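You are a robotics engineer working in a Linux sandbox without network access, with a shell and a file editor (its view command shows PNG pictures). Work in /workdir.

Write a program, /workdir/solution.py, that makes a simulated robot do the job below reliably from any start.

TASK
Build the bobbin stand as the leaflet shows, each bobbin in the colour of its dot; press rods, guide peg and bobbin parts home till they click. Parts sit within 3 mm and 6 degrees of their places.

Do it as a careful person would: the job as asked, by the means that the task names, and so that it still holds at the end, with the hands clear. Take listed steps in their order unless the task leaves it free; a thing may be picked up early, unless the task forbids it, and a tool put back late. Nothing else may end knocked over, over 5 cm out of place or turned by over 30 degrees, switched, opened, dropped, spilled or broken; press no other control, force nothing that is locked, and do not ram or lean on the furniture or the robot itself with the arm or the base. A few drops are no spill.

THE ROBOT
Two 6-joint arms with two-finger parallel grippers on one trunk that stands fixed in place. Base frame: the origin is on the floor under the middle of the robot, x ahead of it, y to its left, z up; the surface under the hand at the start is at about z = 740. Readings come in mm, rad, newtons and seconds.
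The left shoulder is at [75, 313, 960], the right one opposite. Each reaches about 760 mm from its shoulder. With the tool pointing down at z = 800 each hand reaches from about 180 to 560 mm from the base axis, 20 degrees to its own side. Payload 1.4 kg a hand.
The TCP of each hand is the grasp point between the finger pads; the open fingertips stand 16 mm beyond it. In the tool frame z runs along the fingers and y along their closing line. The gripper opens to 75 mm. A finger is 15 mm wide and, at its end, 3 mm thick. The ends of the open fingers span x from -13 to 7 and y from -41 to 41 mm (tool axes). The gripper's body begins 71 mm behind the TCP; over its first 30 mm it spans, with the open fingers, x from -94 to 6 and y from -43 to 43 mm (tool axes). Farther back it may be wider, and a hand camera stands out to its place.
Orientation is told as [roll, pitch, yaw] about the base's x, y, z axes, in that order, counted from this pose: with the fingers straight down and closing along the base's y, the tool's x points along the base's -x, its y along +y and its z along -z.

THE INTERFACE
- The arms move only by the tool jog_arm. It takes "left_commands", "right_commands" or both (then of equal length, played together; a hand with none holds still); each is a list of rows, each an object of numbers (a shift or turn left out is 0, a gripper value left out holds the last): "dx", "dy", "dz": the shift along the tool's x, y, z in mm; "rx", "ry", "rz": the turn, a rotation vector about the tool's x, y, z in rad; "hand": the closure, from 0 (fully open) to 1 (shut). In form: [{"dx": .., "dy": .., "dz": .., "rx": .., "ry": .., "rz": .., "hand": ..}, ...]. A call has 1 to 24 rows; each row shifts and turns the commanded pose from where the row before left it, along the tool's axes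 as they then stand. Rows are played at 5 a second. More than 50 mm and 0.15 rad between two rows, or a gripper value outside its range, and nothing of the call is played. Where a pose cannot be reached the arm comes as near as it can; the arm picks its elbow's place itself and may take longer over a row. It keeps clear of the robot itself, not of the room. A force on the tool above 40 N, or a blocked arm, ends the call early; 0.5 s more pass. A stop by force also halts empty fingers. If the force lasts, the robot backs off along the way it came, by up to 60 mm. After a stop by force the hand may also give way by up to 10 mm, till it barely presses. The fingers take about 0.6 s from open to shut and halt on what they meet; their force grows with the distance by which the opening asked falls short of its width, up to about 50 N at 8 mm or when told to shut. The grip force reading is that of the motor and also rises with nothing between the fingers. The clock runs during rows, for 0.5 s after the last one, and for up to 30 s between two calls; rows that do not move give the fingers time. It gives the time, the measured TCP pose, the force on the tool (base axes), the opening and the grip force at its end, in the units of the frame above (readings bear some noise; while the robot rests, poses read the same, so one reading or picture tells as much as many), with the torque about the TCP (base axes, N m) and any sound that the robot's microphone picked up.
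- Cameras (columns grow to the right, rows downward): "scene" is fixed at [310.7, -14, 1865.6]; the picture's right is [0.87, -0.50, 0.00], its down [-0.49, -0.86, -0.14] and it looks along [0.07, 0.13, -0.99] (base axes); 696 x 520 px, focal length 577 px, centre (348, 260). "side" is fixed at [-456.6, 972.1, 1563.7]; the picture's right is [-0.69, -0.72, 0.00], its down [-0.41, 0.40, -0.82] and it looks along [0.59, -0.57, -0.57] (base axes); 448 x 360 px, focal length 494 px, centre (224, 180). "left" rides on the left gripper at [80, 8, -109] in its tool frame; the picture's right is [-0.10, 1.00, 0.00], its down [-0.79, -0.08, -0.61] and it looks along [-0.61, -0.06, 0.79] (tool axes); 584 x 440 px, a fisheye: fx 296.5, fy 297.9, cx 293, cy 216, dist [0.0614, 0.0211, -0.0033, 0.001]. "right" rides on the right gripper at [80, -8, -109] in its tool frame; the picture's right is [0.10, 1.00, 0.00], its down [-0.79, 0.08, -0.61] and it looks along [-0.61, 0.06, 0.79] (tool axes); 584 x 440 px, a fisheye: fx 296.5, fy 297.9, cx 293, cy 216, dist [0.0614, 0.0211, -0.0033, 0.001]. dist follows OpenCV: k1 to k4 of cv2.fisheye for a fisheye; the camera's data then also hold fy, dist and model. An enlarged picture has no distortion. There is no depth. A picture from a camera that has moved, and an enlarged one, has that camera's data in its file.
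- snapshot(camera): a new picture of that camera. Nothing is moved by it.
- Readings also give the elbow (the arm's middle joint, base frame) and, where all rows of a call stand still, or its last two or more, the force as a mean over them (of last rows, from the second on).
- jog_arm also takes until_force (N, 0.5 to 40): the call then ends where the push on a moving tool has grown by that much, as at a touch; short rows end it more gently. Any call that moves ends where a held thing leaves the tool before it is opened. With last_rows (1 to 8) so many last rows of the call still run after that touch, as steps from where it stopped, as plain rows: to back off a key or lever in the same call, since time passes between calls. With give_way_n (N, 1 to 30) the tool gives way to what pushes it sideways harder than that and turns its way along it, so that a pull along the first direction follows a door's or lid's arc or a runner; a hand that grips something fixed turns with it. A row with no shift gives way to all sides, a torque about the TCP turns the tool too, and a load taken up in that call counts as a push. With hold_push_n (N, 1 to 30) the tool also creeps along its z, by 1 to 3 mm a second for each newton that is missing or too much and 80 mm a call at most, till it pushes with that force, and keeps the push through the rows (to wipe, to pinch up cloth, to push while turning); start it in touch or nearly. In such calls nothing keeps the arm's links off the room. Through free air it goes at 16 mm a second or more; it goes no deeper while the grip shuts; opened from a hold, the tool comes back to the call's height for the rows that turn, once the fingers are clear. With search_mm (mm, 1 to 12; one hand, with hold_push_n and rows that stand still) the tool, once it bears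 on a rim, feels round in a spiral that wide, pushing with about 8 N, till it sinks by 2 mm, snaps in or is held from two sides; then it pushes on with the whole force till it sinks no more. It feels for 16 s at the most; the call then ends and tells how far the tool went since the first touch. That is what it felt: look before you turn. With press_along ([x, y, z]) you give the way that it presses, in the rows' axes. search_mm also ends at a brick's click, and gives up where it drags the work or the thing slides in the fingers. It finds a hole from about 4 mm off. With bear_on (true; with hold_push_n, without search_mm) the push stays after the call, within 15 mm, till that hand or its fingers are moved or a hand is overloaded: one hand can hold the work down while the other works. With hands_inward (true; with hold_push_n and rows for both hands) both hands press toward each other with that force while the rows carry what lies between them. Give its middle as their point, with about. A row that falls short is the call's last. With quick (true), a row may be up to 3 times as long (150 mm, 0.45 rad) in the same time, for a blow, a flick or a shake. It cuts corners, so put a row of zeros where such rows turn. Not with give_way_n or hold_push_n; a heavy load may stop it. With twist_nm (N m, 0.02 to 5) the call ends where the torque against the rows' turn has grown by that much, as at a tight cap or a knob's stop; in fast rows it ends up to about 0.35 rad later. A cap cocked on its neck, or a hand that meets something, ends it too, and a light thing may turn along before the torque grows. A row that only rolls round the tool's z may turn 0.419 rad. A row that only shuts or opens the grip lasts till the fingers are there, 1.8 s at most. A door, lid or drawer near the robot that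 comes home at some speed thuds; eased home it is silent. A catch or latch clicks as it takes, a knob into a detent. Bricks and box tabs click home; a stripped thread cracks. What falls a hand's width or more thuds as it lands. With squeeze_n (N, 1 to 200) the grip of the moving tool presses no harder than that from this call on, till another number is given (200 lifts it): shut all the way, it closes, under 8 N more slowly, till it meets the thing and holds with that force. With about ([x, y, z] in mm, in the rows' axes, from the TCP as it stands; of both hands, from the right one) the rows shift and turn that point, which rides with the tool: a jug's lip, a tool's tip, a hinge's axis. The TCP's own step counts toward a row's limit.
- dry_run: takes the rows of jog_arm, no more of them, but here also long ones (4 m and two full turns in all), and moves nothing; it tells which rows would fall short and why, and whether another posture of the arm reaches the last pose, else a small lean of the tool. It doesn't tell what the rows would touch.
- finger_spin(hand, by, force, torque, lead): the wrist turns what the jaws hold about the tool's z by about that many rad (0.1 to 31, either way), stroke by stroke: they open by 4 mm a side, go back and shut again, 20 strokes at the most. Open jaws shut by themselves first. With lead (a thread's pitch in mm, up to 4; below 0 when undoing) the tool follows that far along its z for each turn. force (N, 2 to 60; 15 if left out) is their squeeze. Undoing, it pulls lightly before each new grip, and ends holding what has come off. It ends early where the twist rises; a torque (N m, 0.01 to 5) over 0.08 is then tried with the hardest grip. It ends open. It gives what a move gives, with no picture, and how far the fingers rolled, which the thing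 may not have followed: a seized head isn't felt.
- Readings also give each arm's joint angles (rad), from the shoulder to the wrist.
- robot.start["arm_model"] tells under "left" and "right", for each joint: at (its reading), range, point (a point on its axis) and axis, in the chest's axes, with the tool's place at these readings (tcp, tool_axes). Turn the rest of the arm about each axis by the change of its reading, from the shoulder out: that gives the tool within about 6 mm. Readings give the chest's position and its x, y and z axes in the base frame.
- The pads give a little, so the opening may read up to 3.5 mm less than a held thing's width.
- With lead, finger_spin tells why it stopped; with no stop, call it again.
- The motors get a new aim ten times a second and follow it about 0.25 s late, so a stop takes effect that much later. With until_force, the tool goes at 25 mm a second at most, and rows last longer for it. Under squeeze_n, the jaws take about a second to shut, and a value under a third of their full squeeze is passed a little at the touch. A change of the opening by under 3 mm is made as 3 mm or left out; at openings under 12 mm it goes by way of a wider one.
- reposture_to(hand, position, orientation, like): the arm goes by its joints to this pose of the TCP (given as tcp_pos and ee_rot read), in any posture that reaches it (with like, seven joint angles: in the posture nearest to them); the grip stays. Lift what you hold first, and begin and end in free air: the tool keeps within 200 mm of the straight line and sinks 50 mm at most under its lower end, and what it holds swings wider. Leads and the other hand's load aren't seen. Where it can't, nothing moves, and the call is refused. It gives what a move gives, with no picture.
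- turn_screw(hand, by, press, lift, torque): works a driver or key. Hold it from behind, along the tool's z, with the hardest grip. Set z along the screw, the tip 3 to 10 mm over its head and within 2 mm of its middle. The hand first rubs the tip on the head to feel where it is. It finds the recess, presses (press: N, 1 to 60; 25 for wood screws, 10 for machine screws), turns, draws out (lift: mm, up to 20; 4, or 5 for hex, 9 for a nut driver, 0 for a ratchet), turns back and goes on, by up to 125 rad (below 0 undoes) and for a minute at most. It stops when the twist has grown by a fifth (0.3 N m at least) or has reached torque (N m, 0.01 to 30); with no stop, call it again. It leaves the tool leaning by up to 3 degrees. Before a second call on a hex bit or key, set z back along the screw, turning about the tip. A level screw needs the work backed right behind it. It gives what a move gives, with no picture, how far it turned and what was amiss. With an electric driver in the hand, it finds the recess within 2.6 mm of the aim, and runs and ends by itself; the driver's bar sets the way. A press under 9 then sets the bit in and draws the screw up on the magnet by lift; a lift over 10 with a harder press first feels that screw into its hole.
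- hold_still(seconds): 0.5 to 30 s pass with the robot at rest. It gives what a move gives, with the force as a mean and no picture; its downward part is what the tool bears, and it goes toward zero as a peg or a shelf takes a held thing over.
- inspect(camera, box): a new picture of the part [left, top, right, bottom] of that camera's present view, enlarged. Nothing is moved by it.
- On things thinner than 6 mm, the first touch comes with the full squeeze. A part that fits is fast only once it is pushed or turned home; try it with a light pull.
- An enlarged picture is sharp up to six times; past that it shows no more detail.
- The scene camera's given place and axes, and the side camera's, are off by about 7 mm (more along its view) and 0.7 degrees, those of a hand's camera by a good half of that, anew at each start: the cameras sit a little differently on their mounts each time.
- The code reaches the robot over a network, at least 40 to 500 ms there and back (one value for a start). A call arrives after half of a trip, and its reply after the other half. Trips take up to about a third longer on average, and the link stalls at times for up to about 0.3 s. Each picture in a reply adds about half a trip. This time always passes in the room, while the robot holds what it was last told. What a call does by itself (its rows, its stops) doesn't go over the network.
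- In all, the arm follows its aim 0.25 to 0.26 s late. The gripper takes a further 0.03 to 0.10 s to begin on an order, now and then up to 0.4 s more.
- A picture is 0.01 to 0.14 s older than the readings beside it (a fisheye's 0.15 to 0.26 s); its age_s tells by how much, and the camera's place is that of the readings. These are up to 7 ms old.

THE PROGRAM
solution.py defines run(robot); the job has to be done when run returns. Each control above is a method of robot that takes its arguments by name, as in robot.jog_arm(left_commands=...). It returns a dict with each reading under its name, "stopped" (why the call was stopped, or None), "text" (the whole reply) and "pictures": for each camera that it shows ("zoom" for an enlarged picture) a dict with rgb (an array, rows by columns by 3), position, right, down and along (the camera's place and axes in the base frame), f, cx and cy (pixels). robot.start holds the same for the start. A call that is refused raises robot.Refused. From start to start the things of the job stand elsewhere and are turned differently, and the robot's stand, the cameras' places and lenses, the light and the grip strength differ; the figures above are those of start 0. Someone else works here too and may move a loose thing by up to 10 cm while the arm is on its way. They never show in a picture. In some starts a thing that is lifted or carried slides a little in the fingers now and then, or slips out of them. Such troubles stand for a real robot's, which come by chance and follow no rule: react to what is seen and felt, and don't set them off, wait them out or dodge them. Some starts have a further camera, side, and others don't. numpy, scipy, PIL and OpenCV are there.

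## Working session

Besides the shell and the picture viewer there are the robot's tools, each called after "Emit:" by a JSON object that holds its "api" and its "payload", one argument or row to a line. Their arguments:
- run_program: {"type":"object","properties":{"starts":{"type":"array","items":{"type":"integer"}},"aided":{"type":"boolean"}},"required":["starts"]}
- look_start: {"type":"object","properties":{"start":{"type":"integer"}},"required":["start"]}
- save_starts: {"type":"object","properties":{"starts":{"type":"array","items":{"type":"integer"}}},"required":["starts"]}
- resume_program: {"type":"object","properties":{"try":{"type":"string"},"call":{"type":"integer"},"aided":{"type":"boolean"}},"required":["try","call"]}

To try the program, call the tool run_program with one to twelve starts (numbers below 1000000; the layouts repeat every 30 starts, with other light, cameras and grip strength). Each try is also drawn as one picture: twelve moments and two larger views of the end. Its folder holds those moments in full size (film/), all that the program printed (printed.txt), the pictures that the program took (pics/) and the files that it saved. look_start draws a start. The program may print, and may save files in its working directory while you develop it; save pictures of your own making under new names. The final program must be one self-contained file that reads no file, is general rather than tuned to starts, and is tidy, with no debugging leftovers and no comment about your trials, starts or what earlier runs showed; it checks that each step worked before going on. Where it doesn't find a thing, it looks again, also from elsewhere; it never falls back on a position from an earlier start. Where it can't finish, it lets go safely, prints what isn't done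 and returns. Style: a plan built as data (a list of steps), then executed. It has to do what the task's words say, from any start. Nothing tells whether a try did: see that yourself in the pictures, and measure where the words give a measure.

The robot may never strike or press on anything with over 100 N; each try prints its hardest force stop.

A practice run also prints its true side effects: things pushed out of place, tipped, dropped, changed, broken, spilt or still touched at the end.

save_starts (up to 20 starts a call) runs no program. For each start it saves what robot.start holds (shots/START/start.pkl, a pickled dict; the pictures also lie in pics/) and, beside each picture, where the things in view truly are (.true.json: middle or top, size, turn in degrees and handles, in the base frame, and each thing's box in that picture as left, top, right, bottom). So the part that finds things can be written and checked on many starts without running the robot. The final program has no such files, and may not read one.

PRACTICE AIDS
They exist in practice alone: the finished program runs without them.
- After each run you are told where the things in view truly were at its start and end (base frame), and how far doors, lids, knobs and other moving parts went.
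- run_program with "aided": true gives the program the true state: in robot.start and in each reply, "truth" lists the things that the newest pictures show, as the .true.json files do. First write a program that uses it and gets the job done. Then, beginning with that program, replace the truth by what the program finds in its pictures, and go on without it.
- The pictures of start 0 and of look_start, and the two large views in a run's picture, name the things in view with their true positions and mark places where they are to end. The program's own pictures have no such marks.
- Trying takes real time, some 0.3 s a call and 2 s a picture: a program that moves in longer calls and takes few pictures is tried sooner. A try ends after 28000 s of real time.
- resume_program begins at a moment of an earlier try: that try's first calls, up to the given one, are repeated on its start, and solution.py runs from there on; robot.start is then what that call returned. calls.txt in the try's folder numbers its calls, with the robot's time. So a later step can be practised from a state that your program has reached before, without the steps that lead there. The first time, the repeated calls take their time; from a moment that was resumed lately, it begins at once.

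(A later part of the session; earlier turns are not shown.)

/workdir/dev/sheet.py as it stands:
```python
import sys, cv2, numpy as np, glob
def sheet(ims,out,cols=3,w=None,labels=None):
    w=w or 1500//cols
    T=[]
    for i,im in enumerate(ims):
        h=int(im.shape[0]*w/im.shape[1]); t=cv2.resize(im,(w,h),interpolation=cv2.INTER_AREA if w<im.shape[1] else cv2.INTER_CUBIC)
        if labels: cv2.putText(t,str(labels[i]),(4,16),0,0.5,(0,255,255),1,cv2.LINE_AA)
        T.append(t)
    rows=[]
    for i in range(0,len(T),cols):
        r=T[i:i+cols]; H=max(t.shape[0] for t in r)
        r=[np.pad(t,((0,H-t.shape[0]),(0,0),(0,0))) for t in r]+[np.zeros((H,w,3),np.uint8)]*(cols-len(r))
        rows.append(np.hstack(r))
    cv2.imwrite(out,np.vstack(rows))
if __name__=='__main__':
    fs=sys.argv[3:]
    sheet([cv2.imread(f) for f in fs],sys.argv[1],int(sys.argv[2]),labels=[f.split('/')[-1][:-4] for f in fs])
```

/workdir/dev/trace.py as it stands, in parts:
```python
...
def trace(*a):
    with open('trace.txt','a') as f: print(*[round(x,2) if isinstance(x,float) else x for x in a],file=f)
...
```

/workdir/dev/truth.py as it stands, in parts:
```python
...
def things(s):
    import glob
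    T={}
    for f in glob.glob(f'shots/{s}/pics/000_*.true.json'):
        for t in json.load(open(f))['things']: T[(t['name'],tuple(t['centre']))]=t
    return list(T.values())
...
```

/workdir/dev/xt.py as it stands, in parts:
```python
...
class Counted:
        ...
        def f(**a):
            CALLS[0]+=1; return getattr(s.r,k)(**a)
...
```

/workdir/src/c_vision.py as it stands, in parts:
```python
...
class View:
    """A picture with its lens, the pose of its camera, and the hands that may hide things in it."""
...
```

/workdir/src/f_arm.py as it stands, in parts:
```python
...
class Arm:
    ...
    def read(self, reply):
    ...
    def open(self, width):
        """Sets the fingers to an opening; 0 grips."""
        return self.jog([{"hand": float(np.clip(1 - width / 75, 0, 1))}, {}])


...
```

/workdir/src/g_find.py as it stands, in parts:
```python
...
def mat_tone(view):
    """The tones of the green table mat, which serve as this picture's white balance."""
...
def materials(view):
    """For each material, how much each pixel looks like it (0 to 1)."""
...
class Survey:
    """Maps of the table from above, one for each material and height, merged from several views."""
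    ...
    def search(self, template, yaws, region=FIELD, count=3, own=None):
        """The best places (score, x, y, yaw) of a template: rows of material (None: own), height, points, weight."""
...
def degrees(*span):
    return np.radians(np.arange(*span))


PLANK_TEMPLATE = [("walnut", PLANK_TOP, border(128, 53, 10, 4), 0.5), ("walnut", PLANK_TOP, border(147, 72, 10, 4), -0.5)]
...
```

```bash
cd /workdir && cat > tr.sh <<'EOF'
#!/bin/bash
# tr.sh run_startN [from-pattern] [lines] : compact trace
sed -n "/${2:-.}/,\$p" /workdir/runs/$1*/trace.txt | grep -v -e '^settle' -e '^lift' -e 'spare$' -e 'taken$' | sed 's/  */ /g; s/\[ /[/g; s/ \]/]/g' | awk '/^ pic/{printf " #%s",$2;next}{printf "\n%s",$0}' | cut -c1-150 | head -${3:-60}; echo
EOF
./tr.sh 027_start0 . 90; ./tr.sh 027_start10 . 22
```

```text
plank 0.95 0.89 214
 plank moved by 0.0
mount left 1.0 [-0.87 3. -4.66 -0.05 -0.06 -0.02]
plank 0.87 1.0 189
calibrate left [2.36 -3.42 6.12 -0.65 -2.35 0.57] [0.11]
mount left 0.99 [0.02 0.02 -0.13 -0.04 -0.08 -0.01]
plank 0.64 1.0 193
calibrate left [-5.99 1.11 -2.04 -0.07 0.61 0.01] [0.34 0.19]
mount left 0.93 [0.07 0.02 -0.17 -0.04 -0.04 -0.01]
plank 0.89 1.0 166
calibrate left [1.03 -0.14 -1.34 0.32 -0.21 -0.02] [0.52 0.49 0.49]
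mount left 0.97 [-0. 0.06 -0.12 0.01 -0.1 0.05]
plank 1.05 1.0 206
calibrate left [-0.3 -0.66 -0.06 -0.24 0.77 -0.01] [0.87 0.77 0.67 1.08]
mount left 1.0 [-0.06 -0.01 0.12 0.06 -0.04 0.05]
plank 0.94 1.0 214
calibrate left [-0.23 -0.61 0.34 -0. -0.18 -0.15] [0.8 0.83 0.66 1.27 1.08]
mount left 1.0 [0.1 0.06 -0.29 -0.05 -0.03 0.05]
plank 0.98 1.0 209
calibrate left [-0.71 -0.4 -0.69 -0.15 -0.03 -0.16] [0.94 1.19 0.83 1.38 1.03 1.13]
mount left 1.0 [-0. 0.04 -0.13 -0.02 -0.1 0.02]
plank 0.79 1.0 214
calibrate left [-0.18 0.86 0.28 0.41 0.01 0.03] [1.07 1.07 0.64 1.53 1.09 1.37 1.25]
mount left 1.0 [0. 0.03 -0.06 -0.04 -0.06 0.01]
plank 0.89 1.0 183
calibrate left [-0.16 0.14 0.51 -0.27 -0.14 -0.03] [1.03 1.17 0.68 1.58 1.09 1.32 1.35 1.21]
plank 0.34 0.21 214
plank 0.96 0.87 214
 plank moved by 0.62
tray 0.76 0.84 350.0 476.0 84.0
 guess purple end 1.09 0.88 [342.87 367.06 759.38] 
 guess orange end 1.07 0.84 [376.53 475.89 762.64] 
 guess teal end 0.98 0.93 [419.65 576.56 763.5] 
 guess teal whorl 0.99 0.9 [453.84 356.89 761.92] 
 guess purple whorl 0.99 0.87 [294.77 515.8 763.5] 
 guess orange whorl 0.96 0.86 [219. 576.13 762.]  #1
mount right 0.93 [0.88 -1.83 -5.8 0.3 -0.02 -0.09]
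plank 0.9 0.99 214
calibrate right [-11.85 4.98 6.18 0.55 0.27 0.56] [0.02]
mount right 0.99 [0.05 0. -0.09 -0.04 -0.05 0.01]
plank 0.7 0.99 183
calibrate right [-1.44 1.34 0.3 -0.24 0.13 -0.08] [0.14 0.19]
mount right 0.9 [-0.05 0.04 0.03 0.04 0.01 0.06]
plank 0.86 1.0 187
calibrate right [-0.77 1.94 -0.59 0.56 0.21 -0.06] [0.56 0.17 0.9]
mount right 0.97 [-0.03 -0.02 -0.22 -0. -0.14 -0.06]
plank 0.68 0.99 214
calibrate right [0.44 0.11 -0.27 0.09 -0.15 0.12] [0.69 0.5 0.88 0.96]
mount right 0.93 [-0.07 -0.02 -0.08 -0. -0.09 -0.04]
plank 0.7 1.0 208
calibrate right [-2.25 -0.28 0. -0.1 -0.03 0.28] [0.6 1.01 1.93 1.04 1.69]
mount right 0.9 [-0. -0.02 -0.25 0.11 -0.02 -0.01]
plank 1.01 1.0 214
calibrate right [0.21 0.49 0.04 -0.05 0.2 0.01] [0.48 1.05 2.05 0.92 1.77 0.69]
mount right 0.94 [-0.04 -0. -0.12 0.02 -0.15 -0.02]
plank 0.79 1.0 214
calibrate right [0.3 0.14 0.94 0.03 0.04 0.11] [0.46 1.28 2.08 1.09 1.82 0.69 1.33]
mount right 0.99 [-0.08 -0.01 0.04 -0. -0.09 -0.04]
plank 0.7 0.99 205
calibrate right [-1.36 -0.21 -0.35 0.02 -0.05 0.15] [0.55 1.48 2.58 0.96 1.01 0.75 1.47 1.59]
plank 0.96 0.87 214
 plank moved by 0.49
tray 0.97 0.81 330.0 -188.0 268.0
 guess rod 1.0 0.95 [450.56 -214.88 819.21] 
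 guess rod 1.0 0.94 [452.08 -163.9 820.95] 
 guess rail 0.98 0.83 [328.51 -207.49 756.54] 
 guess teal core 0.99 0.77 [398.19 -155.39 761.84] 
 guess purple core 0.98 0.76 [236.03 -89.88 762.23] 
 guess orange core 0.98 0.73 [211.47 -145.18 762.36] 
 guess rod 1.0 0.7 [454.75 -116.28 818.46] 
 guess guide peg 0.97 0.72 [248.06 -199.75 753.44]  #2
CHECKPOINT 81 cpu 29.25
plank 0.74 0.74 195
 plank moved by 1.59
=== guide peg right -1.13 -24 62 seat 139.1
sharpen guide peg 0.77 0.75 163 [-3.3 1. 3.22 1.83 5.06 -0.05] #3
 neighbour orange core 0.85 86
 neighbour teal core 0.76 29
 neighbour purple core 0.81 58
 neighbour rail 0.91 82
sharpen guide peg 0.73 0.75 307 [0.33 -0.2 1.09 0.18 0.04 -0.] #4
grip 17.2 [-0.63 -0.56 1.05]
feel 0.71 126 [0.07 -0.35 0.49 0.82 0.38 -0.87] #5
feel 0.69 137 [-0.61 0.07 1.25 -0.35 -1.96 0.46] #6
watch 0.37 1726 [351.18 166.2 852.91]
measure 0.63 258 0.94 1019 hand [-0.12 0.04 0.23 -0.1 -0.18 0.17] tool [-0.26 1.38 -1.09 -0.02 0.23 -0.05] #7
 offset [[-1.36 0.5 40.38]] [-0.6 -1.28]
measure 0.63 320 0.89 936 hand [-0.07 -0.05 0.07 -0.08 0.02 0.19] tool [-0.32 1.51 -1.05 0.01 0.17 -0.02] #8
 offset [[-0.88 -1.59 15.85]] [0.45 0.18]


plank 0.49 0.64 214
 plank moved by 0.0
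mount left 0.97 [-1.98 1.18 -0.61 -0.1 -0.12 -0.]
plank 0.22 0.39 214
mount left 0.97 [0.05 0.01 -0.07 0.02 -0.1 -0.04]
plank 0.28 0.29 194
mount left 0.99 [0.06 0.01 -0.03 0.03 -0.08 -0.03]
plank 0.29 0.47 214
mount left 0.97 [-0.02 -0.01 -0.13 -0.02 -0.06 -0.03]
plank 0.31 0.37 190
mount left 0.97 [-0.03 -0.01 -0.22 -0.07 -0.02 -0.03]
plank 0.29 0.34 186
TROUBLE the left hand cannot make out the plank
mount left 0.97 [-0.08 -0.03 -0.08 -0.07 -0.01 -0.02]
plank 0.21 0.51 208
mount left 0.97 [0.06 0. -0.07 0.01 -0.06 -0.05]
plank 0.27 0.51 204
mount left 0.97 [0.09 -0. -0.09 0.01 -0.05 -0.05]
plank 0.3 0.3 214
mount left 0.97 [0.05 0.01 -0.17 -0.03 -0.03 -0.05]
plank 0.25 0.4 157
```

```bash
cd /workdir && ./tr.sh 027_start0 "pic 8$" 32; ls runs/027_start10/pics | head -8; python3 dev/sheet.py /tmp/a.jpg 3 runs/027_start10/pics/00{1,5}_*.png runs/027_start10/pics/000_scene.png 2>&1 | tail -1
```

```text
 #8
 offset [[-0.88 -1.59 15.85]] [0.45 0.18]
 dip 8.0 11.01 [-1.2 -0.2 1.2]
 stirred 11.09 [0. -0.6 0.1]
measure 0.59 306 0.89 946 hand [0.17 -0.09 -0.35 -0.16 0.28 0.27] tool [-0.16 -0.37 -0.56 0.23 0.29 0.09] #9
 offset [[0.65 -0.08 16.51]] [0.49 -0.25]
 dip 8.0 11.78 [0.1 -0.5 -0.3]
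 stirred 10.87 [-0.4 -0.1 -0.1]
measure 0.7 302 0.9 952 hand [0.78 -0.3 -1.59 -0.16 1.2 0.24] tool [-0.36 -0.24 -0.41 0.25 0.24 0.08] #10
 offset [[-0.95 -0.81 17.45]] [0.82 0.37]
 dip 8.0 12.37 [-0.5 -2. 2.6]
 stirred 11.28 [-1. -0.5 0.2]
 dip 8.0 10.47 [-2.2 -2. 2.2]
 stirred 10.5 [-1.5 -1.8 2.]
measure 0.62 297 0.9 956 hand [0.75 -0.1 -0.68 0.04 0.21 -0.06] tool [-1.26 -0.37 0.4 0.23 0.22 0.05] #11
 offset [[0.06 0.6 17.85]] [-0.11 0.11]
 dip 8.0 10.87 [-0.2 -0.9 0.9]
 stirred 11.34 [0. -0.9 0.4]
 dip 8.0 11.23 [-4.1 -4.5 5.6]
 stirred 11.22 [-1. -2.9 2.1]
measure 0.68 304 0.88 947 hand [-0.24 0. -0.39 -0.03 -0.13 -0.02] tool [-0.62 0.31 0.52 0.15 0.28 0.05] #12
 offset [[0.42 0.59 15.73]] [-0.08 -0.24]
 dip 8.0 12.49 [0.3 0. 1.6]
 stirred 12.51 [0. 0.4 1.]
 dip 8.0 11.34 [-0.5 -0.7 0.1]
 stirred 10.46 [-0.2 -1.5 0.6]
measure 0.65 307 0.89 945 hand [-0.57 0.47 1.16 0.42 0.26 -0.81] tool [-1.09 -0.46 -0.27 0.14 0.07 0.17] #13
 offset [[-0.92 0.1 17.9]] [-0.56 0.94]
 dip 8.0 10.97 [-1.2 -1.3 1.1]
 stirred 10.95 [-0.8 -1. -0.8]
TROUBLE the guide peg does not go in
plank 0.49 0.89 132

000_left.json
000_left.png
000_right.json
000_right.png
000_scene.json
000_scene.png
000_side.json
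000_side.png
AttributeError: 'NoneType' object has no attribute 'shape'
```

View /workdir/runs/027_start0/v008_measure.jpg

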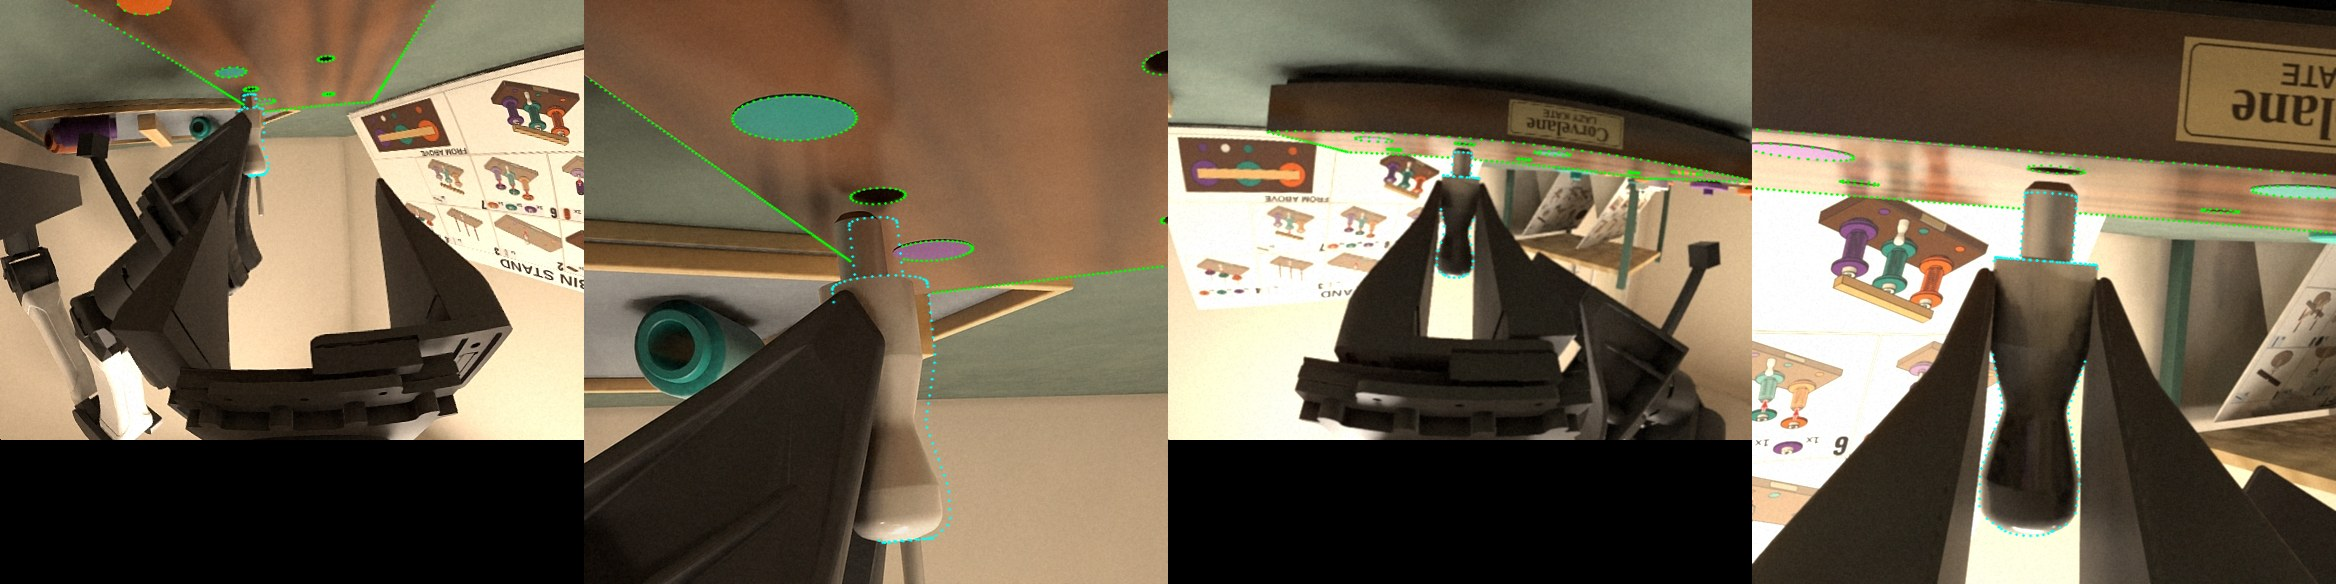

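```bash
cd /workdir && cat > dev/t35.py <<'EOF'
exec(open('dev/lib.py').read()); exec(open('dev/trace.py').read())
import os
def load(f):
    d=json.load(open(f[:-3]+'json')); d['rgb']=cv2.imread(f)[...,::-1]; return d
v=View(load('runs/027_start10/pics/000_scene.png')); v.mat=mat_tone(v); print(v.mat)
sv=Survey([v]); print(sv.search(PLANK_TEMPLATE,degrees(0,360,4),[(180,-280),(700,380)],3))
m=materials(v); a=np.dstack([m['orange'],m['walnut'],m['purple']+m['teal']])*255
cv2.imwrite('/tmp/a.jpg',np.hstack([v.rgb[...,::-1],a[...,::-1]]).clip(0,255).astype(np.uint8))
print(sorted(os.listdir('runs/027_start0/pics'))[100:150:2]); print(open('runs/027_start0/calls.txt').read().split('\n')[85:112])
print([t['size'] for t in __import__('truth').things(0) if 'peg' in t['name']])
EOF
python3 dev/t35.py | cut -c1-1800
```

```text
[-0.06 -0.15  5.15]
[(0.6863093376159668, np.float64(396.0), np.float64(76.0), np.float64(5.934119456780721)), (0.4897468686103821, np.float64(468.0), np.float64(-244.0), np.float64(4.6774823953448035)), (0.3793245553970337, np.float64(284.0), np.float64(-238.0), np.float64(1.53588974175501))]
['099_right.json', '100_scene.json', '105_zoom.json', '106_right.json', '108_zoom.json', '115_zoom.json', '118_zoom.json', '121_left.json', '122_zoom.json', '123_right.json', '124_zoom.json', '126_left.json', '127_zoom.json', '128_right.json', '129_zoom.json', '138_left.json', '139_zoom.json', '140_right.json', '141_zoom.json', '151_left.json', '152_zoom.json', '153_right.json', '154_zoom.json', '170_left.json', '171_zoom.json']
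['86 160.0 s inspect', '87 160.2 s snapshot', '88 161.3 s jog_arm', '89 161.4 s inspect', '90 162.4 s jog_arm', '91 163.3 s jog_arm', '92 164.1 s jog_arm', '93 165.2 s jog_arm', '94 166.8 s jog_arm', '95 166.8 s inspect', '96 173.6 s jog_arm', '97 175.4 s jog_arm', '98 175.5 s inspect', '99 180.7 s jog_arm', '100 180.7 s snapshot', '101 180.9 s inspect', '102 181.0 s snapshot', '103 181.2 s inspect', '104 183.0 s jog_arm', '105 183.1 s snapshot', '106 183.2 s inspect', '107 183.4 s snapshot', '108 183.5 s inspect', '109 184.6 s jog_arm', '110 185.4 s jog_arm', '111 186.2 s jog_arm', '112 186.9 s jog_arm']
[[18.0, 18.0, 60.0]]
```

View /tmp/a.jpg

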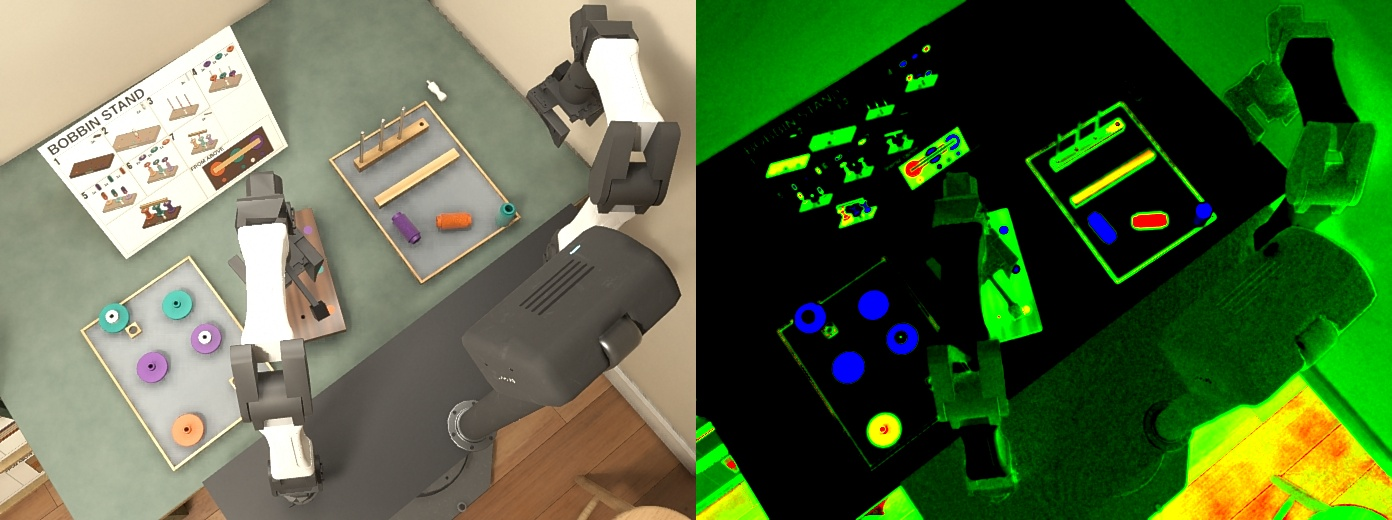

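```bash
cd /workdir && ls && wc -l src/*.py
```

```text
build.py
dev
lst.py
mont.py
pics
runs
shots
solution.py
src
start0
tr.sh
  163 src/a_geometry.py
  171 src/b_shapes.py
  171 src/c_vision.py
   69 src/d_model.py
   91 src/e_room.py
  159 src/f_arm.py
  133 src/g_find.py
  172 src/h_plan.py
   20 src/hh_lies.py
  367 src/i_bench.py
  227 src/j_hands.py
  212 src/k_job.py
 1955 total
```

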